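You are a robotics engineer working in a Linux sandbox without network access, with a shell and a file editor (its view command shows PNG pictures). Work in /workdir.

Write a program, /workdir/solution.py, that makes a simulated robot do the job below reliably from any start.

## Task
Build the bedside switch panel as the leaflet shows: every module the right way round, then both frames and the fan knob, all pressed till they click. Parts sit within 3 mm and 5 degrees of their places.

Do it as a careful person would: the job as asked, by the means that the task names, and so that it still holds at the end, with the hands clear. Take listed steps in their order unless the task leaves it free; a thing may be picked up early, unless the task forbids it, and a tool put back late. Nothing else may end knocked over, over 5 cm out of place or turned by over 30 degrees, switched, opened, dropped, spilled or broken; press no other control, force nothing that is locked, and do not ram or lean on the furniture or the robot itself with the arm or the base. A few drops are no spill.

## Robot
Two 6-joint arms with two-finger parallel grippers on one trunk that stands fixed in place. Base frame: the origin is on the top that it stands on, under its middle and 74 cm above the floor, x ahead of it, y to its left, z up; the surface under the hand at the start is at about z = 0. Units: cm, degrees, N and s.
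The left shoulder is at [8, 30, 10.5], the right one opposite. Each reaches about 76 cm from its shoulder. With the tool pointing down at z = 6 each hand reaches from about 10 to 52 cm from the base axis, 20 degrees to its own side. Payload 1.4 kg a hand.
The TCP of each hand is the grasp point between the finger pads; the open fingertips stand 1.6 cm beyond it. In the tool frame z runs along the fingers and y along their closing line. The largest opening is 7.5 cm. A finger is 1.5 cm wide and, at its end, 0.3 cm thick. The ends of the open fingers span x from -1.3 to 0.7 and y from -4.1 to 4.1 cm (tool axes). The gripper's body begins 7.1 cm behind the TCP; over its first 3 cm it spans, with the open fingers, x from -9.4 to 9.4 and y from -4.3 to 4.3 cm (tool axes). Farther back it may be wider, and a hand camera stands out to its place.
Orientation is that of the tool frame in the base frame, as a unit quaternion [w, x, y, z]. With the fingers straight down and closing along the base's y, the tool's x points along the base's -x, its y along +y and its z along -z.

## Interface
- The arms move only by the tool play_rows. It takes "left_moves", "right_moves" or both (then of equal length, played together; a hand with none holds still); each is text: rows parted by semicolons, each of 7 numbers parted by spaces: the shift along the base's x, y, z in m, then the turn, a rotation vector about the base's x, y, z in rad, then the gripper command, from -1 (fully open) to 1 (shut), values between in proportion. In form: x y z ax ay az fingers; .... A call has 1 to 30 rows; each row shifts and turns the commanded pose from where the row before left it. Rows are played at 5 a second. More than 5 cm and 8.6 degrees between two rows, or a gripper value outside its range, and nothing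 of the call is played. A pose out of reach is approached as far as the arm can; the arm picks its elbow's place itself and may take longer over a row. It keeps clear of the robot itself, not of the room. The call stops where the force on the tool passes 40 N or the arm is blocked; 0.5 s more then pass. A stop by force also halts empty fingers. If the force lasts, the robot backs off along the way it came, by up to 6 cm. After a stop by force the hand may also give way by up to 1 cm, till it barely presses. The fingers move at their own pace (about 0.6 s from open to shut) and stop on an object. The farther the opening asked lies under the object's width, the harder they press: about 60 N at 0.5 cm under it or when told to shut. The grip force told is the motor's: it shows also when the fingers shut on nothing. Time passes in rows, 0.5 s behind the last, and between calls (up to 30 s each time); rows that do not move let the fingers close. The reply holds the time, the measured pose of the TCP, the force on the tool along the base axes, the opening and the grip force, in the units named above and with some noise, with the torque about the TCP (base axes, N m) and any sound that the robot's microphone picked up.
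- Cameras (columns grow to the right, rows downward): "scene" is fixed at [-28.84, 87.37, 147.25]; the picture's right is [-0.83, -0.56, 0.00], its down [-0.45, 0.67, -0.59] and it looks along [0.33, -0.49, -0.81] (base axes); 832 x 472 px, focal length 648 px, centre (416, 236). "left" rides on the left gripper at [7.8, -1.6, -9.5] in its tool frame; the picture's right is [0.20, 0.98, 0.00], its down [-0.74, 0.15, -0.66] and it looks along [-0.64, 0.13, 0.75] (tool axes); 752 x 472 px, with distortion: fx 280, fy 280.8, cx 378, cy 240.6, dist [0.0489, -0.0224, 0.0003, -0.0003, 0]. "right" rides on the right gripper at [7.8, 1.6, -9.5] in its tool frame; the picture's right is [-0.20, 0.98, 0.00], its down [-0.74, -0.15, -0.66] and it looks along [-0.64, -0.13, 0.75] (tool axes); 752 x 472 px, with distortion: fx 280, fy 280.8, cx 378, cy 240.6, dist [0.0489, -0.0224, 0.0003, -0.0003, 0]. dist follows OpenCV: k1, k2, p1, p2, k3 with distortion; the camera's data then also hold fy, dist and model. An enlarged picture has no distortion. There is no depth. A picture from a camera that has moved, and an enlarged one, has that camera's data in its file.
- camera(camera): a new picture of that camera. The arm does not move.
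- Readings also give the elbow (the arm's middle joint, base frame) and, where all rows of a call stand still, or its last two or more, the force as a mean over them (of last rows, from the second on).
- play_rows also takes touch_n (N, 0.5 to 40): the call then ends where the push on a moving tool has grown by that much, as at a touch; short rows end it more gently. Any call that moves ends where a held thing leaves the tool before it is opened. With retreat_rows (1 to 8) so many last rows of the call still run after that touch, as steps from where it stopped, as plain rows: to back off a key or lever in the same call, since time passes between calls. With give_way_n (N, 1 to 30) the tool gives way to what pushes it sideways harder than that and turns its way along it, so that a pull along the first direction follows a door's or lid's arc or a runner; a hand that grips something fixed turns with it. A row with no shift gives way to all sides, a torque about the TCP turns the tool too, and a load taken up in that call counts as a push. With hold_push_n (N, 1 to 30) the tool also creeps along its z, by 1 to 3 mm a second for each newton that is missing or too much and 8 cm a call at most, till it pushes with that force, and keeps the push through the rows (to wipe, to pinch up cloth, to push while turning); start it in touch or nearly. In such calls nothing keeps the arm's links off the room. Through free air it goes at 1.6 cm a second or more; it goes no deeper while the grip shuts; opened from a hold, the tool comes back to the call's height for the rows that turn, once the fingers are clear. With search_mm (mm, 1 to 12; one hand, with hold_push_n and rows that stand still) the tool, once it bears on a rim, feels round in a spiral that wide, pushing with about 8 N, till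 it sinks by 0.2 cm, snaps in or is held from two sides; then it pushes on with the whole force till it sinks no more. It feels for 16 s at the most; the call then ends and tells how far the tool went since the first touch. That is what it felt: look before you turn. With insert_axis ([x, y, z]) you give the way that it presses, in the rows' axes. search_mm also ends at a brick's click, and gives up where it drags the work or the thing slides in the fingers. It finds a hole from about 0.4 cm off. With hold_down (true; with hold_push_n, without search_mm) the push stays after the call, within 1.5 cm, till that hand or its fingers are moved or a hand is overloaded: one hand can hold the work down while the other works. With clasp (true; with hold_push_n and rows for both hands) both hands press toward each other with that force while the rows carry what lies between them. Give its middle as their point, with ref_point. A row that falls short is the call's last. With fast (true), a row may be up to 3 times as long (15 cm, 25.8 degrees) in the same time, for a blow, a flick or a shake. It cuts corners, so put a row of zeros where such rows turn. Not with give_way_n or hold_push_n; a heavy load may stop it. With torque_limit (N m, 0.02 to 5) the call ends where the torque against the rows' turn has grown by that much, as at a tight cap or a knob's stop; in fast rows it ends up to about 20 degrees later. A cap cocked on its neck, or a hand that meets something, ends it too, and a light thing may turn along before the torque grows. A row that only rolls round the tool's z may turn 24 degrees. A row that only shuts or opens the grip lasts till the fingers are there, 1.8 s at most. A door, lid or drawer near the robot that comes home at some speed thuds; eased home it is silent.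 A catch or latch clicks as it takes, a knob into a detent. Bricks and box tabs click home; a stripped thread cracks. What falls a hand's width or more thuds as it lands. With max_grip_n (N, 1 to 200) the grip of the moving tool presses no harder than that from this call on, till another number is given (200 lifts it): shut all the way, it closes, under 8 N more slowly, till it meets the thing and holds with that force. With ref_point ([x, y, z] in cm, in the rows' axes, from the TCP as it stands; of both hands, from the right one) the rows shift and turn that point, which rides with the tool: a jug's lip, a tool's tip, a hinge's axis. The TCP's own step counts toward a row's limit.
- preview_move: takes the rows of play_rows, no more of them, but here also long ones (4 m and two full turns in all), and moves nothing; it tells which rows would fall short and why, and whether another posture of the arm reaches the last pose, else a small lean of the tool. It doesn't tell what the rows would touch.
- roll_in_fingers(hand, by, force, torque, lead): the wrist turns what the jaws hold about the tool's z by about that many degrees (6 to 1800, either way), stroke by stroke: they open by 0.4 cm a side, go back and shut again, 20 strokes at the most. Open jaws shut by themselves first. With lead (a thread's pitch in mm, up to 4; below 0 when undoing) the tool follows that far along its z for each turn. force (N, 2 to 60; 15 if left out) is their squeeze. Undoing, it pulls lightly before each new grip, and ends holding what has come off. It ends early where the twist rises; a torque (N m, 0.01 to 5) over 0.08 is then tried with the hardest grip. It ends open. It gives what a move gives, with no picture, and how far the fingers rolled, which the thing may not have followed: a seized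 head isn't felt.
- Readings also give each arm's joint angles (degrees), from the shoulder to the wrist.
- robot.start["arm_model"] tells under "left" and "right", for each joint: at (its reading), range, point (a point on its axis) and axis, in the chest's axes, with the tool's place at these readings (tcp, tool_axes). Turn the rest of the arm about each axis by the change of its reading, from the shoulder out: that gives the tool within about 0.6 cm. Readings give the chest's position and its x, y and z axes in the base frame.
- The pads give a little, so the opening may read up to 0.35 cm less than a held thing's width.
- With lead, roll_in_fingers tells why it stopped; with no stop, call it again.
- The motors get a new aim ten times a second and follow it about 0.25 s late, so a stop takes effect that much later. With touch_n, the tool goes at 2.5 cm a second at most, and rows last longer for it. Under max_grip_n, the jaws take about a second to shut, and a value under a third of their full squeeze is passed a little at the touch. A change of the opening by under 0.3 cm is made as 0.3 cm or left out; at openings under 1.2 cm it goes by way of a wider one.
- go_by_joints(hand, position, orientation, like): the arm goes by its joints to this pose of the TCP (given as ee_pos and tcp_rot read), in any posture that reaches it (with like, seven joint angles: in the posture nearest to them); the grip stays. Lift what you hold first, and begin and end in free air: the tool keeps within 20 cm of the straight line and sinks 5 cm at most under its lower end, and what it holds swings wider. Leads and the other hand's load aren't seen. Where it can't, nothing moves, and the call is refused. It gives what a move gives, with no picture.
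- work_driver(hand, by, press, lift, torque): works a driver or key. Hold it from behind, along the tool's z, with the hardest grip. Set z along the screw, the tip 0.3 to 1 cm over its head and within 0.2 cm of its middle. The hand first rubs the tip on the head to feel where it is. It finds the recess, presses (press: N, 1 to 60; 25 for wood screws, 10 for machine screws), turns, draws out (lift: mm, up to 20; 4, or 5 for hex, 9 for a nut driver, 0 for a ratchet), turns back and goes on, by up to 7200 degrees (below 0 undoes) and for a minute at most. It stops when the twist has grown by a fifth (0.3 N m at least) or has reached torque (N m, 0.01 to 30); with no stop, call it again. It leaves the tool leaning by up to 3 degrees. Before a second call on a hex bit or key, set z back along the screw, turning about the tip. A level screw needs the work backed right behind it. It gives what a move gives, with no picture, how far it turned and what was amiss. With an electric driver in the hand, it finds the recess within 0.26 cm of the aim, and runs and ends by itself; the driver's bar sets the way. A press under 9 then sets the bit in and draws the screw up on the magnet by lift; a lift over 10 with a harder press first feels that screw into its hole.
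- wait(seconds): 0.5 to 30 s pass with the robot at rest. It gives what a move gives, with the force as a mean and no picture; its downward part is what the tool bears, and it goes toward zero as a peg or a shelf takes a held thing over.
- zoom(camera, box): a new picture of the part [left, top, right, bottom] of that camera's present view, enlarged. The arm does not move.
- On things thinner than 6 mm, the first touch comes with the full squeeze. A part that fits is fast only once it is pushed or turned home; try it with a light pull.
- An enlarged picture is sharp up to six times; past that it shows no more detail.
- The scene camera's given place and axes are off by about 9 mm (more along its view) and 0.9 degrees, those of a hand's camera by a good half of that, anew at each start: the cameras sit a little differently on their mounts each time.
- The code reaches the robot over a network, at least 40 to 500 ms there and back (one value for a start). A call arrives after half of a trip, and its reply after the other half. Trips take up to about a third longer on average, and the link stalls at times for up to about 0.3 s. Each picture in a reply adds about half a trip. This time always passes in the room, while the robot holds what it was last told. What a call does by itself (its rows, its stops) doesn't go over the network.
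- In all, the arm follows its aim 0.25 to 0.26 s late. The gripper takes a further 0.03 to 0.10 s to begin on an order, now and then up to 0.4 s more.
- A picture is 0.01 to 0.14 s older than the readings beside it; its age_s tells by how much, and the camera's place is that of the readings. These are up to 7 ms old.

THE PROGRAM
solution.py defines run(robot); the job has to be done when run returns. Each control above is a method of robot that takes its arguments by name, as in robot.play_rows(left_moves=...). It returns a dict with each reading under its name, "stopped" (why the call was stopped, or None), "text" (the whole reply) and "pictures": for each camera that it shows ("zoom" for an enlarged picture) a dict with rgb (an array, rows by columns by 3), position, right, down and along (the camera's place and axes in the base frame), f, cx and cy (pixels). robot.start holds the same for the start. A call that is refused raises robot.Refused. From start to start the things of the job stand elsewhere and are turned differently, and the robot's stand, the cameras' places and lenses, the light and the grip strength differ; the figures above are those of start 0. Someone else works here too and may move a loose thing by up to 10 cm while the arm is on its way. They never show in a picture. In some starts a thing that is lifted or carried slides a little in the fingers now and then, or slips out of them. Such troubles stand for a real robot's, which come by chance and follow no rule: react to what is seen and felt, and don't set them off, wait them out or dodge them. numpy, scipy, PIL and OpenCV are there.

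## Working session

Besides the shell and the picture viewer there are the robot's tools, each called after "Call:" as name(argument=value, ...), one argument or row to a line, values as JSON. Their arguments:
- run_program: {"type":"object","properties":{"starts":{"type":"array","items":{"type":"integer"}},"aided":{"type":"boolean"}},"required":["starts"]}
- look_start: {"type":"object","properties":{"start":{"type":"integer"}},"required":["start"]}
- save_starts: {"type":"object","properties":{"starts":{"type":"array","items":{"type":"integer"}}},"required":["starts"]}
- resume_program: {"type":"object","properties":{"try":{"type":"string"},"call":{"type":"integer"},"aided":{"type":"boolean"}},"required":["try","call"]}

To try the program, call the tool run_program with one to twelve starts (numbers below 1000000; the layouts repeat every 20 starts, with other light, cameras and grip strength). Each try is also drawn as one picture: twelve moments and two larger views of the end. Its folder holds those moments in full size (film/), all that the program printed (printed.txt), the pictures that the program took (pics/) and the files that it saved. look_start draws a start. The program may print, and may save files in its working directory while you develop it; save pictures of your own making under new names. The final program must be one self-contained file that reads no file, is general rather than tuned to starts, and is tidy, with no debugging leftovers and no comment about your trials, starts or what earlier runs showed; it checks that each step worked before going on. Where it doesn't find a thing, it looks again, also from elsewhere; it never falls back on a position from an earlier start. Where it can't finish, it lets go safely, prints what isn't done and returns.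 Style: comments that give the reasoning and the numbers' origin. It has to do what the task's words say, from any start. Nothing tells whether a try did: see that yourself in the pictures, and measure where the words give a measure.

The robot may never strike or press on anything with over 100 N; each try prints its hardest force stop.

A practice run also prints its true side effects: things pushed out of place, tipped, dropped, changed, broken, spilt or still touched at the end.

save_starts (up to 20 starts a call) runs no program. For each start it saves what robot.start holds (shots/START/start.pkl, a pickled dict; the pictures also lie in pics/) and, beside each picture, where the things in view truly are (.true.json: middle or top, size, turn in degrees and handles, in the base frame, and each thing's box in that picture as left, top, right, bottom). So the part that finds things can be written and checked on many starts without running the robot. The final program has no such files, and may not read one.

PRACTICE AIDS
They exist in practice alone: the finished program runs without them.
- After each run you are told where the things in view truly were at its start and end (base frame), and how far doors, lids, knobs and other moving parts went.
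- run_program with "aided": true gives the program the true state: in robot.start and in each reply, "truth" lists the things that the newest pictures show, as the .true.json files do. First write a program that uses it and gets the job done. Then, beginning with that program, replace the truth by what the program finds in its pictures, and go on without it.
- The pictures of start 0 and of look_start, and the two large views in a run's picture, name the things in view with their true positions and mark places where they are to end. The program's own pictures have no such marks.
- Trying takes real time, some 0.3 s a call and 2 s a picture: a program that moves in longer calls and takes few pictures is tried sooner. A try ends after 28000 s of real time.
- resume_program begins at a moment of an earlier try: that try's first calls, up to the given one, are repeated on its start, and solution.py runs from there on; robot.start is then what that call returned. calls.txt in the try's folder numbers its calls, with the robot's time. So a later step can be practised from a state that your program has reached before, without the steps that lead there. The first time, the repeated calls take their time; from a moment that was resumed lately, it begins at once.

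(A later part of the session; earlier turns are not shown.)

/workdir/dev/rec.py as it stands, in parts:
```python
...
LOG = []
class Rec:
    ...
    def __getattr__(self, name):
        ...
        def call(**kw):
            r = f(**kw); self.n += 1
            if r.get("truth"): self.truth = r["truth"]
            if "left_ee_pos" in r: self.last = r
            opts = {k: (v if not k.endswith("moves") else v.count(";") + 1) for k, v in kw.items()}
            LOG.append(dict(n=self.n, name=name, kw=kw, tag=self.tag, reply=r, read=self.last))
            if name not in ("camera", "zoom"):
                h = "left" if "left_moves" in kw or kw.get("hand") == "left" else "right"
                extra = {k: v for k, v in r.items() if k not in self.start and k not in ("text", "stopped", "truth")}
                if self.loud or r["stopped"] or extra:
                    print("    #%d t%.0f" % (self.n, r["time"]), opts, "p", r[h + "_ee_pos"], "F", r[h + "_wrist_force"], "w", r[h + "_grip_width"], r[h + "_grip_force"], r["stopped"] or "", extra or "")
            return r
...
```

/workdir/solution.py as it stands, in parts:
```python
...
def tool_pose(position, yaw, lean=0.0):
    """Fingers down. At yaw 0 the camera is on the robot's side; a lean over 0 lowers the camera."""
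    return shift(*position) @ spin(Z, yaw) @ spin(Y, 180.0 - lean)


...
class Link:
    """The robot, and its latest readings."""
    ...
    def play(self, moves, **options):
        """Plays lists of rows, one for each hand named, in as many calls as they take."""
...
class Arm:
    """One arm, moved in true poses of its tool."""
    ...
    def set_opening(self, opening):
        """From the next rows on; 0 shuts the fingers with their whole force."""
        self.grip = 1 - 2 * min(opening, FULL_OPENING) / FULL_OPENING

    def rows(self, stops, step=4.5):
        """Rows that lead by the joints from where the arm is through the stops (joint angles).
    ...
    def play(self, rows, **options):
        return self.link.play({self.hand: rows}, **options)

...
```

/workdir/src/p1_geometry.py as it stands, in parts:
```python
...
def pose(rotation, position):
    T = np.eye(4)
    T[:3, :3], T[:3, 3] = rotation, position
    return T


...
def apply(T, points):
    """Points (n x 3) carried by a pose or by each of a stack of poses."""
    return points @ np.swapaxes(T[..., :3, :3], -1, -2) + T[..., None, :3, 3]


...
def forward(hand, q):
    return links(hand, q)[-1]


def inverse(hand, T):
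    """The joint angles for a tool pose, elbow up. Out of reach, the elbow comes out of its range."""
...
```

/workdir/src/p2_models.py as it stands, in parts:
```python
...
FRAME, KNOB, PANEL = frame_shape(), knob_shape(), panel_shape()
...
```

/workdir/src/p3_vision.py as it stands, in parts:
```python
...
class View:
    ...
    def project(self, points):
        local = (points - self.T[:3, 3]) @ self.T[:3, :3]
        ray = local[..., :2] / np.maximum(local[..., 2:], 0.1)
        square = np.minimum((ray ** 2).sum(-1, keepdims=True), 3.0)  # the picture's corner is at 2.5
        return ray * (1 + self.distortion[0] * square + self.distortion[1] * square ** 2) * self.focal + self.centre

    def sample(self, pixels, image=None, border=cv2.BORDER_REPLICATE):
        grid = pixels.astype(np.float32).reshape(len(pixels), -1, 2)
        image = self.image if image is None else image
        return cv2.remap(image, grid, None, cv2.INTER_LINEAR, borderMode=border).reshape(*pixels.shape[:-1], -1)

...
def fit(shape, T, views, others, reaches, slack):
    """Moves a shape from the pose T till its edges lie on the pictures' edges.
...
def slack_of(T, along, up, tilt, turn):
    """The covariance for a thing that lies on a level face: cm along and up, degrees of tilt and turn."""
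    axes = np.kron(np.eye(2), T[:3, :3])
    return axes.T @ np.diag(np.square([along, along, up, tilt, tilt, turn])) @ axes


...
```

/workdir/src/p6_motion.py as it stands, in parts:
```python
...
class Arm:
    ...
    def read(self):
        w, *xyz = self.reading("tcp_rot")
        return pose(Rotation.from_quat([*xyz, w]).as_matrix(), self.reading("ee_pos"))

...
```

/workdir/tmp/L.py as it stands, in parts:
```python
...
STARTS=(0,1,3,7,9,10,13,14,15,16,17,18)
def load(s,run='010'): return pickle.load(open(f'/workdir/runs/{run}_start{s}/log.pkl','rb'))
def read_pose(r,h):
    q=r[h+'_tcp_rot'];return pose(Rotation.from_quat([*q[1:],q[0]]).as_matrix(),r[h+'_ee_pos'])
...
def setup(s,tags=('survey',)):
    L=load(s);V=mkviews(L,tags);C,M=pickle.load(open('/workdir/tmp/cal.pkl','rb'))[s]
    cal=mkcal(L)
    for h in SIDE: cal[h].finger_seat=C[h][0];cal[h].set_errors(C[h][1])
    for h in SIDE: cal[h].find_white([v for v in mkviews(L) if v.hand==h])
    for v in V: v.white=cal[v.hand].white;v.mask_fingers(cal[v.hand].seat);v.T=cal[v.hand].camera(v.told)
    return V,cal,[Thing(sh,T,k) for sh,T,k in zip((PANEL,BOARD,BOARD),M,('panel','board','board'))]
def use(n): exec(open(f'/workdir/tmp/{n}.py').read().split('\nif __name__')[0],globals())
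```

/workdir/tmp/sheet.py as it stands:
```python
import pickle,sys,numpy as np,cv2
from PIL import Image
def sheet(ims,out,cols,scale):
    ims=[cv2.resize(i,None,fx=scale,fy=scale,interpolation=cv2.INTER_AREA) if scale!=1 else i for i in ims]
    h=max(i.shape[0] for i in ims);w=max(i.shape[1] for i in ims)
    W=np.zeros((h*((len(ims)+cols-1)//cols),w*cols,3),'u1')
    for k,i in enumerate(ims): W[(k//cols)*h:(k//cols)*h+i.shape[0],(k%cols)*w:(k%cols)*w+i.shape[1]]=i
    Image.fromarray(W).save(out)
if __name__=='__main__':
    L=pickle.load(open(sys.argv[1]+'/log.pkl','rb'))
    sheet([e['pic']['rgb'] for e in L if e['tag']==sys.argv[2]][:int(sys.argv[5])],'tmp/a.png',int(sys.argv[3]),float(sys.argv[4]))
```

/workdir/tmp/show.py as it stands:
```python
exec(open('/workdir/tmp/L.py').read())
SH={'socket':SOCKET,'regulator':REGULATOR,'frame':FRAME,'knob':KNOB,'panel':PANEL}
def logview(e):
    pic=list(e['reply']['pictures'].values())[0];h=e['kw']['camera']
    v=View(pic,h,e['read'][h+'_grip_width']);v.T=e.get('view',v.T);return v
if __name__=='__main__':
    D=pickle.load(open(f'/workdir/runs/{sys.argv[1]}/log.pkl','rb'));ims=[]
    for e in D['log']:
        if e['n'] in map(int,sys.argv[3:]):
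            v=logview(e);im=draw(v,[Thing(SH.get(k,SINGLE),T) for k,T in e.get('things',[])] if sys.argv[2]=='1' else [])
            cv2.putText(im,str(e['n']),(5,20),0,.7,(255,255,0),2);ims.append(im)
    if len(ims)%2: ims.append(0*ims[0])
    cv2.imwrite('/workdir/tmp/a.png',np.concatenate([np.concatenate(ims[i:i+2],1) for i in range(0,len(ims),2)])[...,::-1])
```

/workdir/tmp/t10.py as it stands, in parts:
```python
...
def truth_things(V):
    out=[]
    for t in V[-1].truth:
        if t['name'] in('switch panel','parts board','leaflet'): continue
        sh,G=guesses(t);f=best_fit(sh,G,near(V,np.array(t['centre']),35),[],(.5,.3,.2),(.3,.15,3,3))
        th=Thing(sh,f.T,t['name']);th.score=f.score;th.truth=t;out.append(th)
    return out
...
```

View /workdir/tmp/a.png

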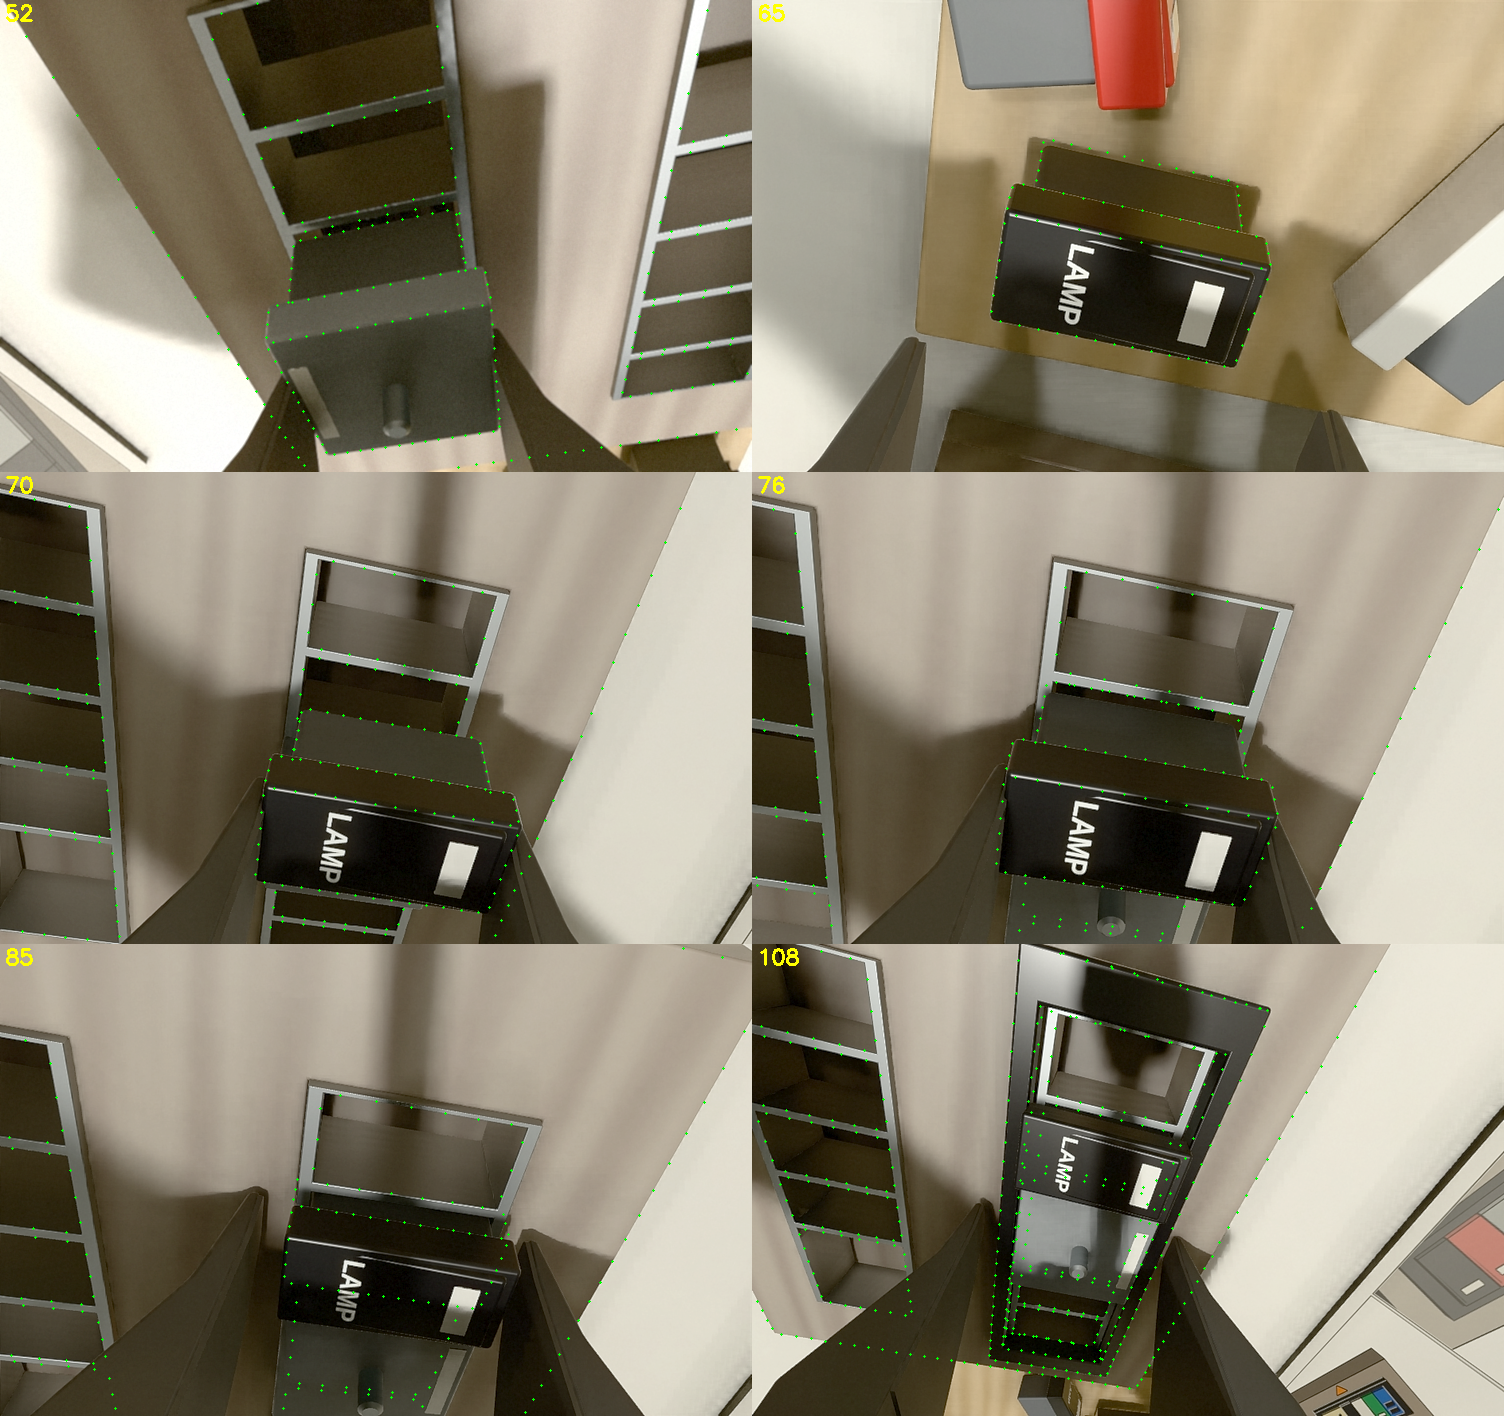

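```bash
cd /workdir && export OMP_NUM_THREADS=1 && cat > tmp/t13.py <<'EOF'
exec(open('/workdir/tmp/L.py').read())
def jac(h,q):
    T=forward(h,q);J=[]
    for j in range(6):
        d=np.zeros(6);d[j]=1e-3;U=forward(h,q+d)
        J.append(np.r_[(U[:3,3]-T[:3,3])/100,Rotation.from_matrix(U[:3,:3]@T[:3,:3].T).as_rotvec()]/np.radians(1e-3))
    return np.array(J).T
def replay(D,h,upto=1e9):
    C=read_pose(D['start'],h)
    for e in D['log']:
        if e['n']>upto: break
        if h+'_moves' not in e['kw']: continue
        C0=C.copy()
        for row in e['kw'][h+'_moves'].split(';'):
            r=np.array(row.split(),float);C=pose(Rotation.from_rotvec(r[3:6]).as_matrix()@C[:3,:3],C[:3,3]+100*r[:3])
        r=e['reply'];R=read_pose(r,h);q=inverse(h,R);qc=inverse(h,C)
        tau=jac(h,q).T@np.r_[r[h+'_wrist_force'],r[h+'_moment']]
        yield e,C,R,qc,q,tau,qc-inverse(h,C0)
if __name__=='__main__':
  D=pickle.load(open('/workdir/runs/011_start0/log.pkl','rb'))
  for h,u in (('right',56),('left',80)):
    for e,C,R,qc,q,tau,mv in replay(D,h,u): print(e['n'],'mv',np.clip(mv,-9,9),'err',qc-q,'tau',tau,'dp',C[:3,3]-R[:3,3])
EOF
python3 tmp/t13.py
```

```text
20 mv [ 5.08 -9.    8.23  1.82 -0.71  4.95] err [ 0.23 -0.39  0.45  0.12 -0.23  0.33] tau [ 0.18 -0.04 -0.61 -0.55  0.12 -0.02] dp [-0.25  0.05  0.01]
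22 mv [ 2.75 -9.    9.   -0.02 -7.    9.  ] err [ 0.44 -0.42  0.52  0.07 -0.52  0.41] tau [-0.13 -0.23 -0.89 -0.51 -0.08  0.05] dp [-0.24 -0.   -0.09]
24 mv [ 3.3  -9.    9.    0.03  5.05 -9.  ] err [ 0.31 -0.13  0.09  0.3   0.18  0.2 ] tau [-0.04  0.08  0.5   0.19 -0.04  0.03] dp [-0.19  0.11 -0.01]
26 mv [ 9.    9.   -9.   -1.6  -1.27  9.  ] err [ 0.06 -0.07  0.26 -0.54 -0.14  0.04] tau [-0.22  0.38  1.09  0.47 -0.19 -0.09] dp [ 0.08  0.12 -0.09]
28 mv [-6.42  9.   -9.    0.38 -3.87  9.  ] err [ 0.05  0.23 -0.13 -0.12 -0.45  0.4 ] tau [ 0.12  0.46  1.25  0.79  0.01 -0.11] dp [ 0.15  0.08 -0.07]
30 mv [-9.    6.69 -8.34  0.23  1.73 -9.  ] err [ 0.09  0.18  0.1  -0.2   0.15  0.02] tau [ 0.16  0.29  0.97  0.72  0.06 -0.04] dp [-0.02  0.12 -0.14]
32 mv [ 0.72 -7.73  9.    0.68  6.47 -9.  ] err [ 0.27 -0.63  0.53  0.1   0.27 -0.24] tau [-0.28 -0.59 -1.46 -0.8  -0.15  0.01] dp [-0.34 -0.09  0.09]
34 mv [-3.21  3.04 -4.14  0.29  7.7  -9.  ] err [-0.15 -0.09  0.07 -0.12  0.31 -0.23] tau [0.26 0.56 0.68 0.26 0.13 0.11] dp [0.02 0.02 0.01]
36 mv [-9.   -9.    9.   -0.86 -0.98  9.  ] err [-0.58  0.04 -0.06 -0.03  0.   -0.3 ] tau [-0.14  0.19  0.76  0.53 -0.03  0.04] dp [ 0.12 -0.27  0.01]
38 mv [-9.   -9.    9.   -0.92 -6.9   9.  ] err [-0.33 -0.26  0.07  0.07 -0.33 -0.19] tau [ 0.04  0.05  0.03 -0.08 -0.    0.01] dp [-0.12 -0.2   0.06]
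40 mv [ 9.    9.   -0.71 -9.    9.   -9.  ] err [-0.17  0.09 -0.05 -0.35  0.31 -0.48] tau [-0.27  0.44  1.12  0.68 -0.15  0.15] dp [ 0.2   0.05 -0.03]
42 mv [ 0.14  0.84  9.   -9.    0.94  0.18] err [ 0.08  0.19  0.28 -0.41  0.29  0.14] tau [ 0.13 -0.37 -0.5  -0.07  0.11  0.06] dp [-0.04  0.12 -0.2 ]
43 mv [0. 0. 0. 0. 0. 0.] err [-0.15  0.2   0.2  -0.34  0.19 -0.01] tau [ 0.06 -0.66 -0.93 -0.28  0.04 -0.04] dp [ 0.02 -0.02 -0.17]
44 mv [-0.   -2.07 -7.73  9.   -0.   -0.  ] err [-0.22  0.2  -0.74  0.45  0.16 -0.14] tau [0.03 0.41 0.51 0.06 0.01 0.01] dp [ 0.18 -0.02  0.23]
45 mv [ 9.    9.   -9.    9.   -5.85  9.  ] err [-0.    0.58 -1.22  0.57 -0.41  0.21] tau [0.47 0.87 1.36 1.07 0.2  0.12] dp [0.19 0.04 0.09]
47 mv [ 0.41 -2.59  8.69 -6.87  0.09  1.  ] err [ 0.2  -0.23 -0.43  0.19 -0.29  0.08] tau [-0.32 -1.81 -1.91 -1.03 -0.13 -0.12] dp [0.   0.12 0.37]
48 mv [ 0.2  -0.7   0.56 -0.28  0.13 -0.13] err [ 0.1  -0.68  0.07 -0.26 -0.01 -0.09] tau [-0.41 -0.08 -0.21 -0.18 -0.11 -0.03] dp [0.02 0.13 0.49]
49 mv [-0.1  -0.45  0.51 -0.46  0.28 -0.16] err [ 0.   -0.77  0.23 -0.49  0.04 -0.06] tau [0.11 0.56 0.57 0.28 0.01 0.04] dp [0.09 0.11 0.49]
50 mv [-0.1  -0.09  0.17 -0.23  0.05  0.03] err [-0.14 -0.65  0.41 -0.49  0.25 -0.1 ] tau [-0.27 -0.72 -1.66 -1.44 -0.05 -0.18] dp [0.09 0.02 0.32]
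51 mv [-0.15  0.12  0.17  0.01  0.22 -0.04] err [ 0.04 -0.43 -0.04 -0.3   0.05 -0.07] tau [ 0.2  -0.46 -0.85 -0.64  0.1  -0.02] dp [0.08 0.15 0.36]
53 mv [ 0.04  0.17 -0.22 -0.08  0.22 -0.06] err [-0.04 -0.2  -0.33 -0.36  0.3  -0.16] tau [-0.04  0.29  0.39  0.26 -0.03  0.01] dp [0.17 0.24 0.32]
54 mv [-0.08  0.23 -0.29 -0.05  0.25 -0.09] err [-0.1  -0.08 -0.54 -0.04  0.44 -0.19] tau [-0.14 -0.19 -0.38 -0.31 -0.03 -0.05] dp [0.13 0.2  0.32]
55 mv [-0.06  0.13 -0.22  0.33  0.15 -0.03] err [-0.08  0.07 -0.8   0.32  0.46 -0.15] tau [ 0.23 -0.06 -0.32 -0.33  0.07 -0.04] dp [0.07 0.17 0.32]
56 mv [ 0.02  0.14 -0.27  0.36  0.02  0.03] err [-0.04 -0.   -0.38 -0.13  0.2   0.06] tau [0.43 0.76 1.36 1.05 0.12 0.13] dp [0.12 0.17 0.19]
1 mv [-5.07 -9.    5.43  4.6   0.94 -5.05] err [ 0.18 -0.93  1.88 -0.56  0.08 -0.16] tau [-0.13 -0.17 -0.53 -0.43 -0.05  0.04] dp [-0.48  0.15 -0.32]
3 mv [-2.05 -9.    9.   -0.66  6.69 -9.  ] err [ 0.19 -0.4   0.59 -0.55 -0.04  0.22] tau [-0.07 -0.28 -0.4   0.   -0.05  0.  ] dp [-0.01  0.07 -0.12]
5 mv [-2.83 -9.    9.    0.31 -5.59  9.  ] err [ 0.54 -0.09 -0.11  0.19 -0.74  0.84] tau [ 0.15 -0.   -0.29 -0.19  0.1  -0.03] dp [-0.07  0.    0.07]
7 mv [-9.    9.   -9.   -1.36  1.67 -9.  ] err [ 0.21  0.13 -0.04 -0.39  0.02  0.17] tau [ 0.25  0.01 -0.49 -0.41  0.17  0.04] dp [ 0.17 -0.13 -0.03]
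9 mv [ 5.97  9.   -9.    0.68  4.21 -9.  ] err [ 0.09  0.66 -0.89  0.07  0.35 -0.29] tau [-0.21  0.18  0.52  0.33 -0.04  0.04] dp [ 0.31 -0.23  0.04]
11 mv [ 9.    7.01 -8.9   0.35 -1.73  9.  ] err [-0.17  0.57 -0.54  0.12 -0.23 -0.14] tau [-0.01  0.53  1.09  0.73  0.01 -0.01] dp [ 0.   -0.26 -0.09]
13 mv [-0.93 -7.83  9.    0.66 -6.37  9.  ] err [ 0.12 -0.4   0.16  0.01 -0.58  0.68] tau [-0.09 -0.29 -0.36 -0.11 -0.06 -0.09] dp [-0.11  0.04  0.12]
15 mv [ 3.73  3.19 -4.33  0.34 -8.07  9.  ] err [ 0.39  0.16 -0.16  0.28 -0.53  0.33] tau [-0.17  0.18  0.59  0.46 -0.12 -0.12] dp [ 0.03  0.08 -0.03]
17 mv [ 9.   -9.    9.   -0.88  1.07 -9.  ] err [ 0.35 -0.04 -0.05 -0.08  0.01 -0.11] tau [-0.18 -0.25 -0.39 -0.15 -0.12  0.02] dp [0.07 0.15 0.04]
19 mv [ 9.   -9.    9.   -1.19  7.25 -9.  ] err [ 0.67 -0.38  0.16 -0.15 -0.02  0.11] tau [-0.02 -0.17 -0.43 -0.19 -0.   -0.01] dp [-0.08  0.21  0.04]
64 mv [-9.    6.62  9.   -9.    0.51  9.  ] err [ 0.34 -0.55  0.34 -0.11  0.11  0.46] tau [-0.08 -0.19 -0.72 -0.37 -0.    0.12] dp [0.01 0.21 0.07]
66 mv [-2.41  3.27  7.62 -9.    2.6  -1.18] err [ 0.34 -0.31  0.34 -0.16  0.13 -0.08] tau [-0.08 -0.02  0.11  0.16 -0.1  -0.03] dp [-0.01  0.21 -0.01]
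67 mv [0. 0. 0. 0. 0. 0.] err [ 0.36 -0.23  0.15 -0.02  0.02 -0.22] tau [-0.04 -0.25 -0.39 -0.11  0.03  0.03] dp [-0.    0.17  0.03]
68 mv [-0.   -2.32 -7.88  9.    0.   -0.  ] err [ 0.29 -0.34 -0.46  0.51 -0.03 -0.13] tau [ 0.27  0.38  0.78  0.27  0.11 -0.01] dp [0.05 0.09 0.33]
69 mv [-7.16  9.   -9.    9.   -2.42 -3.66] err [ 0.37 -0.44  0.74 -0.23 -0.38  0.1 ] tau [ 0.18  0.54  1.27  0.9  -0.05 -0.09] dp [-0.07  0.25 -0.06]
71 mv [-0.89  2.05  1.94 -2.34  1.27 -0.63] err [ 0.24 -0.38  1.06 -0.71 -0.02 -0.17] tau [-0.01  0.14  0.05 -0.05 -0.04  0.  ] dp [-0.03  0.22 -0.21]
72 mv [-0.12  0.06  0.31 -0.46  0.35 -0.26] err [ 0.23 -0.53  0.91 -0.6   0.2  -0.31] tau [-0.03  0.12 -0.58 -0.64  0.02  0.1 ] dp [ 0.02  0.26 -0.03]
73 mv [-0.   -0.16 -0.14  0.11  0.22 -0.14] err [ 0.05 -0.66  0.63 -0.26  0.32 -0.32] tau [-0.12 -0.54 -1.16 -0.79  0.03  0.11] dp [-0.05  0.19  0.18]
74 mv [-0.19 -0.12 -0.28  0.34  0.12 -0.01] err [ 0.17 -0.96  0.53 -0.26  0.29 -0.16] tau [ 0.15 -0.17  0.07  0.17  0.08 -0.01] dp [0.05 0.22 0.41]
75 mv [ 0.13 -0.29 -0.12  0.01 -0.04  0.15] err [ 0.1  -1.09  0.39 -0.26  0.26 -0.05] tau [ 0.37  0.78  1.24  0.7   0.01 -0.11] dp [0.07 0.13 0.55]
77 mv [ 1.43 -2.38  3.04 -3.37 -3.29  1.29] err [ 0.43 -0.84  0.42 -0.32 -0.45  0.15] tau [-0.14 -0.37 -1.21 -0.96  0.04  0.11] dp [0.08 0.15 0.33]
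78 mv [ 0.31  0.24  0.07 -0.07 -0.69  0.23] err [ 0.36 -0.61  0.36 -0.35 -0.45  0.26] tau [ 0.27  0.63  0.93  0.48  0.04 -0.09] dp [0.09 0.09 0.21]
79 mv [-0.07  0.23 -0.05 -0.04  0.01  0.12] err [ 0.42 -0.41  0.38 -0.31 -0.53  0.11] tau [-0.14 -0.53 -0.33  0.05 -0.   -0.03] dp [0.06 0.13 0.07]
80 mv [ 0.07  0.21  0.01  0.04 -0.08 -0.15] err [ 0.38 -0.26  0.29 -0.26 -0.41  0.01] tau [ 0.04  0.18  0.28  0.18 -0.05 -0.11] dp [0.07 0.13 0.02]
```

```bash
cd /workdir && export OMP_NUM_THREADS=1 && cat > dev/x2.py <<'EOF'

def run(robot):
    robot = Rec(robot)
    link = Link(robot); arm = Arm(link, "right")
    def mv(dx=0, dy=0, dz=0, n=1, **kw): return arm.play([[dx / 100 / n, dy / 100 / n, dz / 100 / n, 0, 0, 0, arm.grip]] * n, **kw)
    arm.set_opening(0)
    robot.tag = "go"
    arm.play(arm.rows([inverse("right", tool_pose((30, -25, 15), 0, 0)), inverse("right", tool_pose((32.8, 3, 13), 90, 10)), inverse("right", tool_pose((32.8, 3, 9), 90, 10))]))
    robot.tag = "still"
    for _ in range(4): mv()
    robot.tag = "wait"
    for _ in range(3): link.reading = robot.wait(seconds=0.5)
    robot.tag = "step"
    for d in ((.1, 0, 0), (-.1, 0, 0), (0, .1, 0), (0, 0, -.1)):
        for _ in range(4): mv(*d)
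    robot.tag = "push"
    for _ in range(12): mv(dz=-0.5)
    robot.tag = "wait"
    for _ in range(2): link.reading = robot.wait(seconds=2)
    robot.tag = "back"
    for _ in range(6): mv(dz=1)
    for t in (4, 10, 20, 30):
        robot.tag = "touch%d" % t
        mv(dz=-9, n=18, touch_n=t); mv()
    mv(dz=5, n=2)
    pickle.dump(dict(log=LOG, start=robot.start), open("log.pkl", "wb"))
EOF
python3 - <<'EOF'
s=open('/workdir/dev/rec.py').read()
s=s.replace('''if k not in self.start and k not in ("text", "stopped", "truth")}''','''if k not in self.start and k not in ("text", "stopped", "truth") and not k.startswith(("stop", "left joints", "right joints", "left_mean", "right_mean"))}''')
s=s.replace('''opts = {k: (v if not k.endswith("moves") else v.count(";") + 1) for k, v in kw.items()}''','''opts = " ".join("%s=%s" % (k[:5], v if not k.endswith("moves") else v.count(";") + 1) for k, v in kw.items() if k != "insert_axis")''')
s=s.replace('''r["stopped"] or "", extra or "")''','''(r["stopped"] or "").replace("stopped in ", "").replace(" hand", "")[:60], " ".join("%s: %s" % (k[-20:], str(v)[:70]) for k, v in extra.items()))''')
open('/workdir/dev/rec.py','w').write(s)
EOF
cat src/p[1-7]*.py dev/rec.py dev/x2.py > solution.py && python3 -c "import solution"
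```

```text
(no output)
```

Call:
run_program(
  starts=[0],
  aided=true,
)

```text
start 0: the program ran to its end; ended at 60 s after 53 calls; force stops 0; side effects: none; picture: runs/012_start0/film.png
truly, at the start (base frame, cm): switch panel middle [32.8, 4.7, 2.1], turned -94.0 degrees; lamp switch middle [30.0, -31.3, 1.8], turned -161.0 degrees; lamp switch middle [33.1, 36.7, 1.8], turned -60.0 degrees; fan regulator middle [33.9, -22.6, 3.0], turned -90.0 degrees; privacy switch middle [25.0, 26.1, 1.8], turned -163.0 degrees; lamp switch middle [27.2, 21.6, 2.5], turned -90.0 degrees; charger module middle [25.8, 40.1, 1.7], turned 98.0 degrees; service switch middle [28.2, -22.4, 1.8], turned -73.0 degrees; blank module middle [34.1, 22.2, 1.8], turned -26.0 degrees; lamp switch middle [37.0, -12.1, 1.8], turned -159.0 degrees; socket module middle [34.5, 29.6, 2.5], turned -148.0 degrees; cover frame middle [44.7, 28.6, 2.1], turned -90.0 degrees; cover frame middle [43.4, -20.6, 2.1], turned -90.0 degrees; fan knob middle [27.8, -13.9, 1.7], turned 12.0 degrees; parts board middle [36.2, 28.6, 0.8], turned -90.0 degrees; parts board middle [34.9, -20.6, 0.8], turned -90.0 degrees
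truly, at the end (base frame, cm): switch panel middle [32.8, 4.7, 2.1], turned -94.0 degrees; lamp switch middle [30.0, -31.3, 1.8], turned -161.0 degrees; lamp switch middle [33.1, 36.7, 1.8], turned -60.0 degrees; fan regulator middle [33.9, -22.6, 3.0], turned -90.0 degrees; privacy switch middle [25.0, 26.1, 1.8], turned -163.0 degrees; lamp switch middle [27.2, 21.6, 2.5], turned -90.0 degrees; charger module middle [25.8, 40.1, 1.7], turned 98.0 degrees; service switch middle [28.2, -22.4, 1.8], turned -73.0 degrees; blank module middle [34.1, 22.2, 1.8], turned -26.0 degrees; lamp switch middle [37.0, -12.1, 1.8], turned -159.0 degrees; socket module middle [34.5, 29.6, 2.5], turned -148.0 degrees; cover frame middle [44.7, 28.6, 2.1], turned -90.0 degrees; fan knob middle [27.8, -13.9, 1.7], turned 12.0 degrees; parts board middle [36.2, 28.6, 0.8], turned -90.0 degrees; parts board middle [34.9, -20.6, 0.8], turned -90.0 degrees; leaflet middle [62.1, -5.9, 13.3], turned -90.0 degrees
    #45 t47 right=18 touch=4 p [32.93, 3.42, 8.39] F [0.1, 0.5, -1.1] w 0.0 45.8 row 3 (right): the force on the tool changed by as much as w 
    #47 t50 right=18 touch=10 p [32.7, 3.12, 6.14] F [0.8, -0.4, -1.3] w 0.0 45.8 row 10 (right): the force on the tool changed by as much as  
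    #49 t54 right=18 touch=20 p [32.59, 2.88, 5.99] F [0.4, 0.8, 0.1] w 0.0 46.3 row 10 (right): the force on the tool changed by as much as  
    #51 t58 right=18 touch=30 p [32.38, 2.68, 5.91] F [0.8, 2.4, 0.3] w 0.0 45.7 row 16 (right): the force on the tool changed by as much as
```

```bash
cd /workdir && export OMP_NUM_THREADS=1 && cat > tmp/t14.py <<'EOF'
exec(open('/workdir/tmp/L.py').read());use('t13')
D=pickle.load(open('/workdir/runs/012_start0/log.pkl','rb'))
for e in D['log']:
    if e['name']=='wait': e['kw']['right_moves']='0 0 0 0 0 0 0'
for e,C,R,qc,q,tau,mv in replay(D,'right'):
    r=e['reply'];print(e['n'],e['tag'],'p',R[:3,3],'dp',C[:3,3]-R[:3,3],'err',qc-q,'tau',tau.round(1),'F',r['right_wrist_force'],'rot',Rotation.from_matrix(R[:3,:3]@C[:3,:3].T).as_rotvec(degrees=True).round(1))
print(jac('right',q)[:3]*100)
EOF
python3 tmp/t14.py
```

```text
1 go p [32.68  2.87  9.  ] dp [0.12 0.13 0.  ] err [-0.09  0.63 -1.02  0.54  0.23 -0.32] tau [-0.  -0.5 -0.8 -0.5 -0.1 -0.1] F [1.4, 1.6, 1.2] rot [-0.  -0.2 -0.3]
2 still p [32.68  2.85  8.99] dp [0.12 0.15 0.01] err [-0.06  0.54 -0.9   0.39  0.22 -0.3 ] tau [0.4 0.3 0.2 0.  0.2 0. ] F [-0.8, 0.5, -0.6] rot [-0.1 -0.1 -0.3]
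3 still p [32.68  2.85  8.99] dp [0.12 0.15 0.01] err [-0.06  0.54 -0.9   0.39  0.22 -0.3 ] tau [ 0.1 -0.2 -0.2 -0.  -0.   0.1] F [-0.2, 0.4, 0.5] rot [-0.1 -0.1 -0.3]
4 still p [32.68  2.85  8.99] dp [0.12 0.15 0.01] err [-0.06  0.54 -0.9   0.39  0.22 -0.3 ] tau [ 0.  -0.  -0.5 -0.5 -0.  -0. ] F [1.2, 1.7, -0.1] rot [-0.1 -0.1 -0.3]
5 still p [32.68  2.85  8.98] dp [0.12 0.15 0.02] err [-0.06  0.54 -0.92  0.42  0.22 -0.3 ] tau [-0.2 -0.  -0.  -0.  -0.1 -0. ] F [0.6, -0.2, 0.1] rot [-0.1 -0.1 -0.3]
6 wait p [32.68  2.85  8.98] dp [0.12 0.15 0.02] err [-0.06  0.54 -0.92  0.42  0.22 -0.3 ] tau [ 0.2  0.  -0.2 -0.3  0.  -0. ] F [0.5, 1.2, -0.1] rot [-0.1 -0.1 -0.3]
7 wait p [32.67  2.85  8.98] dp [0.13 0.15 0.02] err [-0.07  0.56 -0.95  0.43  0.22 -0.31] tau [-0.1 -0.5 -0.4 -0.  -0.1  0. ] F [0.3, 0.1, 1.4] rot [-0.1 -0.1 -0.3]
8 wait p [32.67  2.85  8.98] dp [0.13 0.15 0.02] err [-0.07  0.56 -0.95  0.43  0.22 -0.31] tau [ 0.3 -0.3 -0.3 -0.1  0.1  0. ] F [-0.3, 0.6, 0.8] rot [-0.1 -0.1 -0.3]
9 step p [32.72  2.87  8.98] dp [0.18 0.13 0.02] err [-0.15  0.62 -1.05  0.47  0.22 -0.22] tau [0.2 0.6 1.1 0.8 0.1 0.1] F [-2.5, -2.4, -1.5] rot [-0.1 -0.2 -0.1]
10 step p [32.88  2.9   9.05] dp [ 0.12  0.1  -0.05] err [-0.12  0.57 -0.82  0.39  0.23 -0.19] tau [0.  0.1 0.4 0.4 0.  0.1] F [-1.1, -1.2, -0.3] rot [-0.  -0.2 -0.1]
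11 step p [33.02  2.96  9.07] dp [ 0.08  0.04 -0.07] err [-0.12  0.37 -0.45  0.23  0.23 -0.2 ] tau [0.2 0.3 0.4 0.3 0.1 0.1] F [-1.1, -0.7, -0.7] rot [-0.  -0.2 -0.1]
12 step p [33.12  3.04  9.11] dp [ 0.08 -0.04 -0.11] err [-0.19  0.19 -0.06  0.03  0.24 -0.26] tau [-0.   0.9  1.6  1.1  0.   0.2] F [-3.0, -3.7, -2.1] rot [-0.  -0.2 -0.1]
13 step p [33.13  3.04  9.15] dp [-0.03 -0.04 -0.15] err [-0.08  0.12  0.14 -0.    0.24 -0.16] tau [0.1 0.4 0.4 0.2 0.1 0. ] F [-0.6, -0.4, -0.9] rot [ 0.1 -0.3 -0.1]
14 step p [33.09  3.08  9.14] dp [-0.09 -0.08 -0.14] err [-0.05 -0.07  0.43 -0.1   0.23 -0.13] tau [ 0.4 -0.1  0.2  0.2  0.2  0.1] F [-1.4, -0.3, 0.1] rot [ 0.1 -0.3 -0.1]
15 step p [33.07  3.05  9.08] dp [-0.17 -0.05 -0.08] err [ 0.06 -0.27  0.62 -0.22  0.2  -0.01] tau [-0.3 -0.2 -0.   0.1 -0.1  0. ] F [0.2, -0.7, 0.4] rot [-0.  -0.2 -0.1]
16 step p [32.96  3.12  9.1 ] dp [-0.16 -0.12 -0.1 ] err [-0.01 -0.4   0.87 -0.34  0.2   0.07] tau [ 0.  -0.7 -1.5 -1.1  0.  -0.1] F [3.0, 3.8, 1.6] rot [-0.  -0.2  0.1]
17 step p [33.    3.05  9.03] dp [-0.2   0.05 -0.03] err [ 0.17 -0.22  0.42 -0.21  0.16  0.26] tau [0.6 0.2 0.2 0.1 0.2 0. ] F [-1.2, 0.7, -0.5] rot [-0.1 -0.2  0.1]
18 step p [32.94  3.12  9.05] dp [-0.14  0.08 -0.05] err [ 0.13 -0.05  0.2  -0.14  0.17  0.22] tau [-0.3  0.4  0.3  0.  -0.1 -0. ] F [0.5, -0.6, -1.1] rot [-0.1 -0.2  0.1]
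19 step p [32.96  3.28  9.07] dp [-0.16  0.02 -0.07] err [ 0.1  -0.09  0.3  -0.09  0.19  0.19] tau [-0.3  0.4  1.1  0.9 -0.1  0.1] F [-1.9, -3.5, -0.9] rot [-0.  -0.2  0.1]
20 step p [33.    3.27  9.09] dp [-0.2   0.13 -0.09] err [ 0.24  0.07  0.09 -0.05  0.18  0.16] tau [0.3 0.4 1.3 1.2 0.1 0.2] F [-3.7, -3.3, -1.0] rot [-0.  -0.2 -0.1]
21 step p [32.94  3.38  9.14] dp [-0.14  0.02 -0.24] err [ 0.12  0.06  0.44 -0.26  0.09  0.19] tau [-0.  -0.5 -0.5 -0.2 -0.   0. ] F [0.4, 0.6, 1.1] rot [ 0.1 -0.2  0.1]
22 step p [32.91  3.35  9.01] dp [-0.11  0.05 -0.21] err [ 0.11  0.06  0.39 -0.31  0.07  0.19] tau [-0.2  0.3  0.2 -0.  -0.1 -0. ] F [0.5, -0.2, -0.8] rot [ 0.1 -0.2  0.1]
23 step p [32.91  3.34  9.01] dp [-0.11  0.06 -0.31] err [ 0.12  0.06  0.6  -0.54  0.07  0.2 ] tau [-0.4  0.   0.   0.1 -0.2 -0. ] F [0.7, -0.8, 0.0] rot [ 0.1 -0.2  0.1]
24 step p [32.83  3.28  8.76] dp [-0.03  0.12 -0.16] err [ 0.05  0.08  0.24 -0.42  0.16  0.15] tau [ 0.2 -0.1 -0.2 -0.2  0.  -0. ] F [0.1, 0.8, 0.2] rot [-0.2 -0.1  0.1]
25 push p [32.87  3.28  8.31] dp [-0.07  0.12 -0.21] err [ 0.1  -0.13  0.68 -0.78  0.14  0.2 ] tau [-0.1 -0.   0.1  0.1 -0.1 -0. ] F [0.0, -0.7, 0.1] rot [-0.3 -0.   0.1]
26 push p [32.89  3.28  7.78] dp [-0.09  0.12 -0.18] err [ 0.12 -0.01  0.42 -0.53  0.15  0.21] tau [ 0.2 -0.4 -0.4 -0.1  0.1  0. ] F [0.0, 0.8, 1.1] rot [-0.2 -0.1  0.1]
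27 push p [32.84  3.3   7.34] dp [-0.04  0.1  -0.24] err [ 0.05 -0.09  0.69 -0.82  0.15  0.16] tau [ 0.1  0.  -0.4 -0.4  0.  -0. ] F [1.0, 1.6, -0.1] rot [-0.3 -0.   0.1]
28 push p [32.79  3.21  6.69] dp [ 0.01  0.19 -0.09] err [ 0.08  0.04  0.13 -0.51  0.14  0.11] tau [ 0.3 -0.3 -0.3 -0.1  0.1 -0. ] F [0.0, 1.0, 0.7] rot [-0.4  0.1  0. ]
29 push p [32.78  3.38  6.32] dp [ 0.02  0.02 -0.22] err [-0.08  0.12  0.3  -0.4   0.2   0.01] tau [-0.3 -0.6 -1.1 -0.8 -0.2 -0.1] F [2.7, 2.0, 1.1] rot [-0.1 -0.2  0.1]
30 push p [32.82  3.3   5.92] dp [-0.02  0.1  -0.32] err [ 0.03  0.23  0.35 -0.56  0.19 -0.04] tau [ 0.3 -0.1 -0.3 -0.3  0.1 -0. ] F [0.2, 1.2, 0.0] rot [-0.1 -0.2 -0.1]
31 push p [32.88  3.3   5.83] dp [-0.08  0.1  -0.73] err [ 0.09  0.21  1.31 -1.51  0.18  0.02] tau [ 0.3 -1.9 -1.5 -0.3  0.1 -0. ] F [0.4, 1.7, 4.7] rot [-0.1 -0.2 -0.1]
32 push p [32.83  3.34  5.81] dp [-0.03  0.06 -1.21] err [ 0.04  0.59  1.79 -2.13  0.11 -0.04] tau [ 0.1 -2.9 -1.8 -0.   0.   0. ] F [-0.2, 0.3, 7.2] rot [ 0.1 -0.2 -0.1]
33 push p [32.83  3.33  5.79] dp [-0.03  0.07 -1.69] err [ 0.04  1.01  2.21 -2.73  0.13  0.02] tau [-0.1 -3.7 -2.8 -0.6 -0.1 -0.1] F [1.8, 1.7, 8.8] rot [ 0.3 -0.4 -0. ]
34 push p [32.81  3.31  5.76] dp [-0.01  0.09 -2.16] err [-0.    1.97  1.72 -2.52  0.23 -0.05] tau [-0.3 -4.4 -3.  -0.3 -0.2 -0.1] F [1.2, 0.5, 10.8] rot [ 0.8 -0.9 -0.1]
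35 push p [32.86  3.27  5.71] dp [-0.06  0.13 -2.61] err [ 0.09  2.15  2.47 -3.44  0.22 -0.04] tau [ 0.1 -5.1 -3.2  0.  -0.1 -0. ] F [-0.1, 0.1, 12.6] rot [ 0.8 -0.9 -0.2]
36 push p [32.85  3.27  5.69] dp [-0.05  0.13 -3.09] err [ 0.06  2.73  2.63 -3.84  0.27 -0.08] tau [ 0.3 -5.7 -3.6 -0.   0.   0. ] F [-0.6, 0.5, 14.1] rot [ 1.  -1.1 -0.2]
37 wait p [32.85  3.27  5.7 ] dp [-0.05  0.13 -3.1 ] err [ 0.06  2.73  2.65 -3.86  0.27 -0.08] tau [ 0.1 -5.4 -3.5 -0.1 -0.1 -0. ] F [0.2, 0.5, 13.5] rot [ 1.  -1.1 -0.2]
38 wait p [32.85  3.27  5.7 ] dp [-0.05  0.13 -3.1 ] err [ 0.06  2.73  2.65 -3.86  0.27 -0.08] tau [ 0.1 -5.2 -3.3 -0.1 -0.1 -0. ] F [0.1, 0.5, 12.9] rot [ 1.  -1.1 -0.2]
39 back p [32.85  3.26  5.74] dp [-0.05  0.14 -2.14] err [ 0.07  2.37  1.03 -1.88  0.27 -0.07] tau [-0.3 -3.  -1.4  0.4 -0.2  0. ] F [-0.7, -1.9, 7.6] rot [ 1.  -1.1 -0.2]
40 back p [32.85  3.2   5.78] dp [-0.05  0.2  -1.18] err [ 0.13  1.94 -0.47 -0.2   0.24 -0.08] tau [-0.  -0.5  0.5  0.9 -0.   0.1] F [-2.1, -2.8, 1.6] rot [ 0.9 -1.  -0.2]
41 back p [32.96  3.39  5.82] dp [-0.16  0.01 -0.22] err [ 0.08  0.31 -0.01  0.17  0.25 -0.01] tau [ 0.  -0.9  0.6  1.2 -0.1  0.2] F [-3.1, -3.5, 2.9] rot [ 0.2 -0.5 -0.1]
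42 back p [32.77  3.3   6.52] dp [0.03 0.1  0.08] err [-0.06  0.25 -0.59  0.36  0.32 -0.12] tau [-0.1  1.1  1.9  1.2 -0.   0.2] F [-3.2, -4.3, -2.3] rot [-0.2 -0.2 -0.1]
43 back p [32.89  3.39  7.62] dp [-0.09  0.01 -0.02] err [ 0.03  0.01  0.02  0.1   0.21 -0.05] tau [-0.1  0.6  1.1  0.8 -0.   0.1] F [-2.0, -2.8, -1.3] rot [-0.  -0.2 -0.1]
44 back p [32.82  3.34  8.55] dp [-0.02  0.06  0.05] err [-0.04  0.1  -0.29  0.2   0.32 -0.1 ] tau [-0.4  0.8  1.6  1.2 -0.1  0.1] F [-2.5, -4.4, -1.8] rot [-0.2 -0.2 -0.1]
45 touch4 p [32.93  3.42  8.39] dp [-0.13 -0.02 -8.79] err [ -0.01   2.57  15.94 -18.28   0.34  -0.08] tau [ 0.1  0.4  0.2 -0.1  0.1 -0. ] F [0.1, 0.5, -1.1] rot [-0.  -0.4 -0.1]
46 touch4 p [32.85  3.34  8.41] dp [-0.05  0.06 -8.81] err [ -0.02   2.62  15.9  -18.52   0.3    0.08] tau [0.2 0.4 0.7 0.5 0.1 0. ] F [-1.6, -1.3, -0.8] rot [-0.2 -0.2  0.1]
47 touch10 p [32.7   3.12  6.14] dp [  0.1    0.28 -15.54] err [  0.06  11.57  17.27 -28.94   0.17  -0.01] tau [-0.4  0.5  0.3 -0.  -0.2 -0. ] F [0.8, -0.4, -1.3] rot [-0.2 -0.1 -0.1]
48 touch10 p [32.76  3.24  6.12] dp [  0.04   0.16 -15.52] err [  0.01  11.47  17.37 -28.72   0.21  -0.06] tau [ 0.  -0.1  0.   0.1 -0.  -0. ] F [-0.2, -0.2, 0.3] rot [-0.  -0.2 -0.1]
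49 touch20 p [32.59  2.88  5.99] dp [  0.21   0.52 -24.39] err [  0.08  26.17  13.64 -38.53   0.37  -0.28] tau [ 0.1 -0.1 -0.2 -0.2  0.   0. ] F [0.4, 0.8, 0.1] rot [ 0.8 -1.  -0.4]
50 touch20 p [32.6   2.89  5.98] dp [  0.2    0.51 -24.38] err [  0.08  26.13  13.67 -38.53   0.37  -0.28] tau [-0.3 -0.3 -0.2  0.1 -0.1 -0. ] F [0.6, -0.6, 0.9] rot [ 0.8 -1.  -0.4]
51 touch30 p [32.38  2.68  5.91] dp [  0.42   0.72 -33.31] err [ -0.13  45.5    0.06 -41.16   0.86  -0.84] tau [ 0.4 -0.2 -0.7 -0.5  0.2 -0. ] F [0.8, 2.4, 0.3] rot [ 3.  -3.2 -0.8]
52 touch30 p [32.43  2.78  5.89] dp [  0.37   0.62 -33.29] err [ -0.18  45.58  -0.15 -40.7    0.91  -0.82] tau [-0.3 -0.2 -0.1  0.  -0.1 -0. ] F [0.6, -0.4, 0.6] rot [ 3.2 -3.4 -0.8]
53 touch30 p [32.63  2.99 10.06] dp [  0.17   0.41 -32.46] err [ -0.14  36.44  14.65 -46.24   0.92  -0.79] tau [-0.1  0.4  0.7  0.4  0.   0. ] F [-1.0, -1.5, -1.1] rot [ 3.3 -3.5 -0.8]
[[-32.99  -0.27 -14.13 -14.82 -13.19  -4.39]
 [ 26.63  -0.35 -18.47 -19.36  10.4    0.07]
 [  0.   -40.38 -27.11  -1.91  -1.07  -0.27]]
```

```bash
cd /workdir && export OMP_NUM_THREADS=1
cat > tmp/t15.py <<'EOF'
exec(open('/workdir/tmp/L.py').read());use('t10')
faces={}
TR={}
for s in STARTS:
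    V,cal,M=setup(s,('survey','close'));P=truth_things([v for v in V if v.tag=='survey'])
    for v in V:
        if v.tag!='close': continue
        for p in P:
            if p.truth['tilt']>3 or p.shape is FRAME or np.linalg.norm(p.middle-v.T[:3,3])>22: continue
            oth=[o for o in P+M if o is not p]
            f=fit(p.shape,p.T,[v],oth,(.4,.25,.15,.1),slack_of(p.T,.2,.05,.5,2))
            if f.score<.6 or f.count<40: continue
            g=np.mgrid[2.5:-2.5:-.025,-2.5:2.5:.025];pts=np.stack([g[1],g[0],0*g[0]],-1)
            im=v.sample(v.project(apply(f.T,pts.reshape(-1,3)).reshape(200,200,3)))/v.white
            faces.setdefault(p.kind,[]).append((np.clip(im,0,1.2)**.7/1.2**.7*255).astype('u1'))
ims=[]
for k,F in faces.items():
    print(k,len(F));ims+=(F+[0*F[0]]*6)[:6]
sheet(ims,'tmp/a.png',6,.85)
pickle.dump(faces,open('tmp/faces.pkl','wb'))
EOF
python3 tmp/t15.py
```

```text
lamp switch 23
socket module 20
service switch 6
fan regulator 13
blank module 4
privacy switch 7
fan knob 2
```

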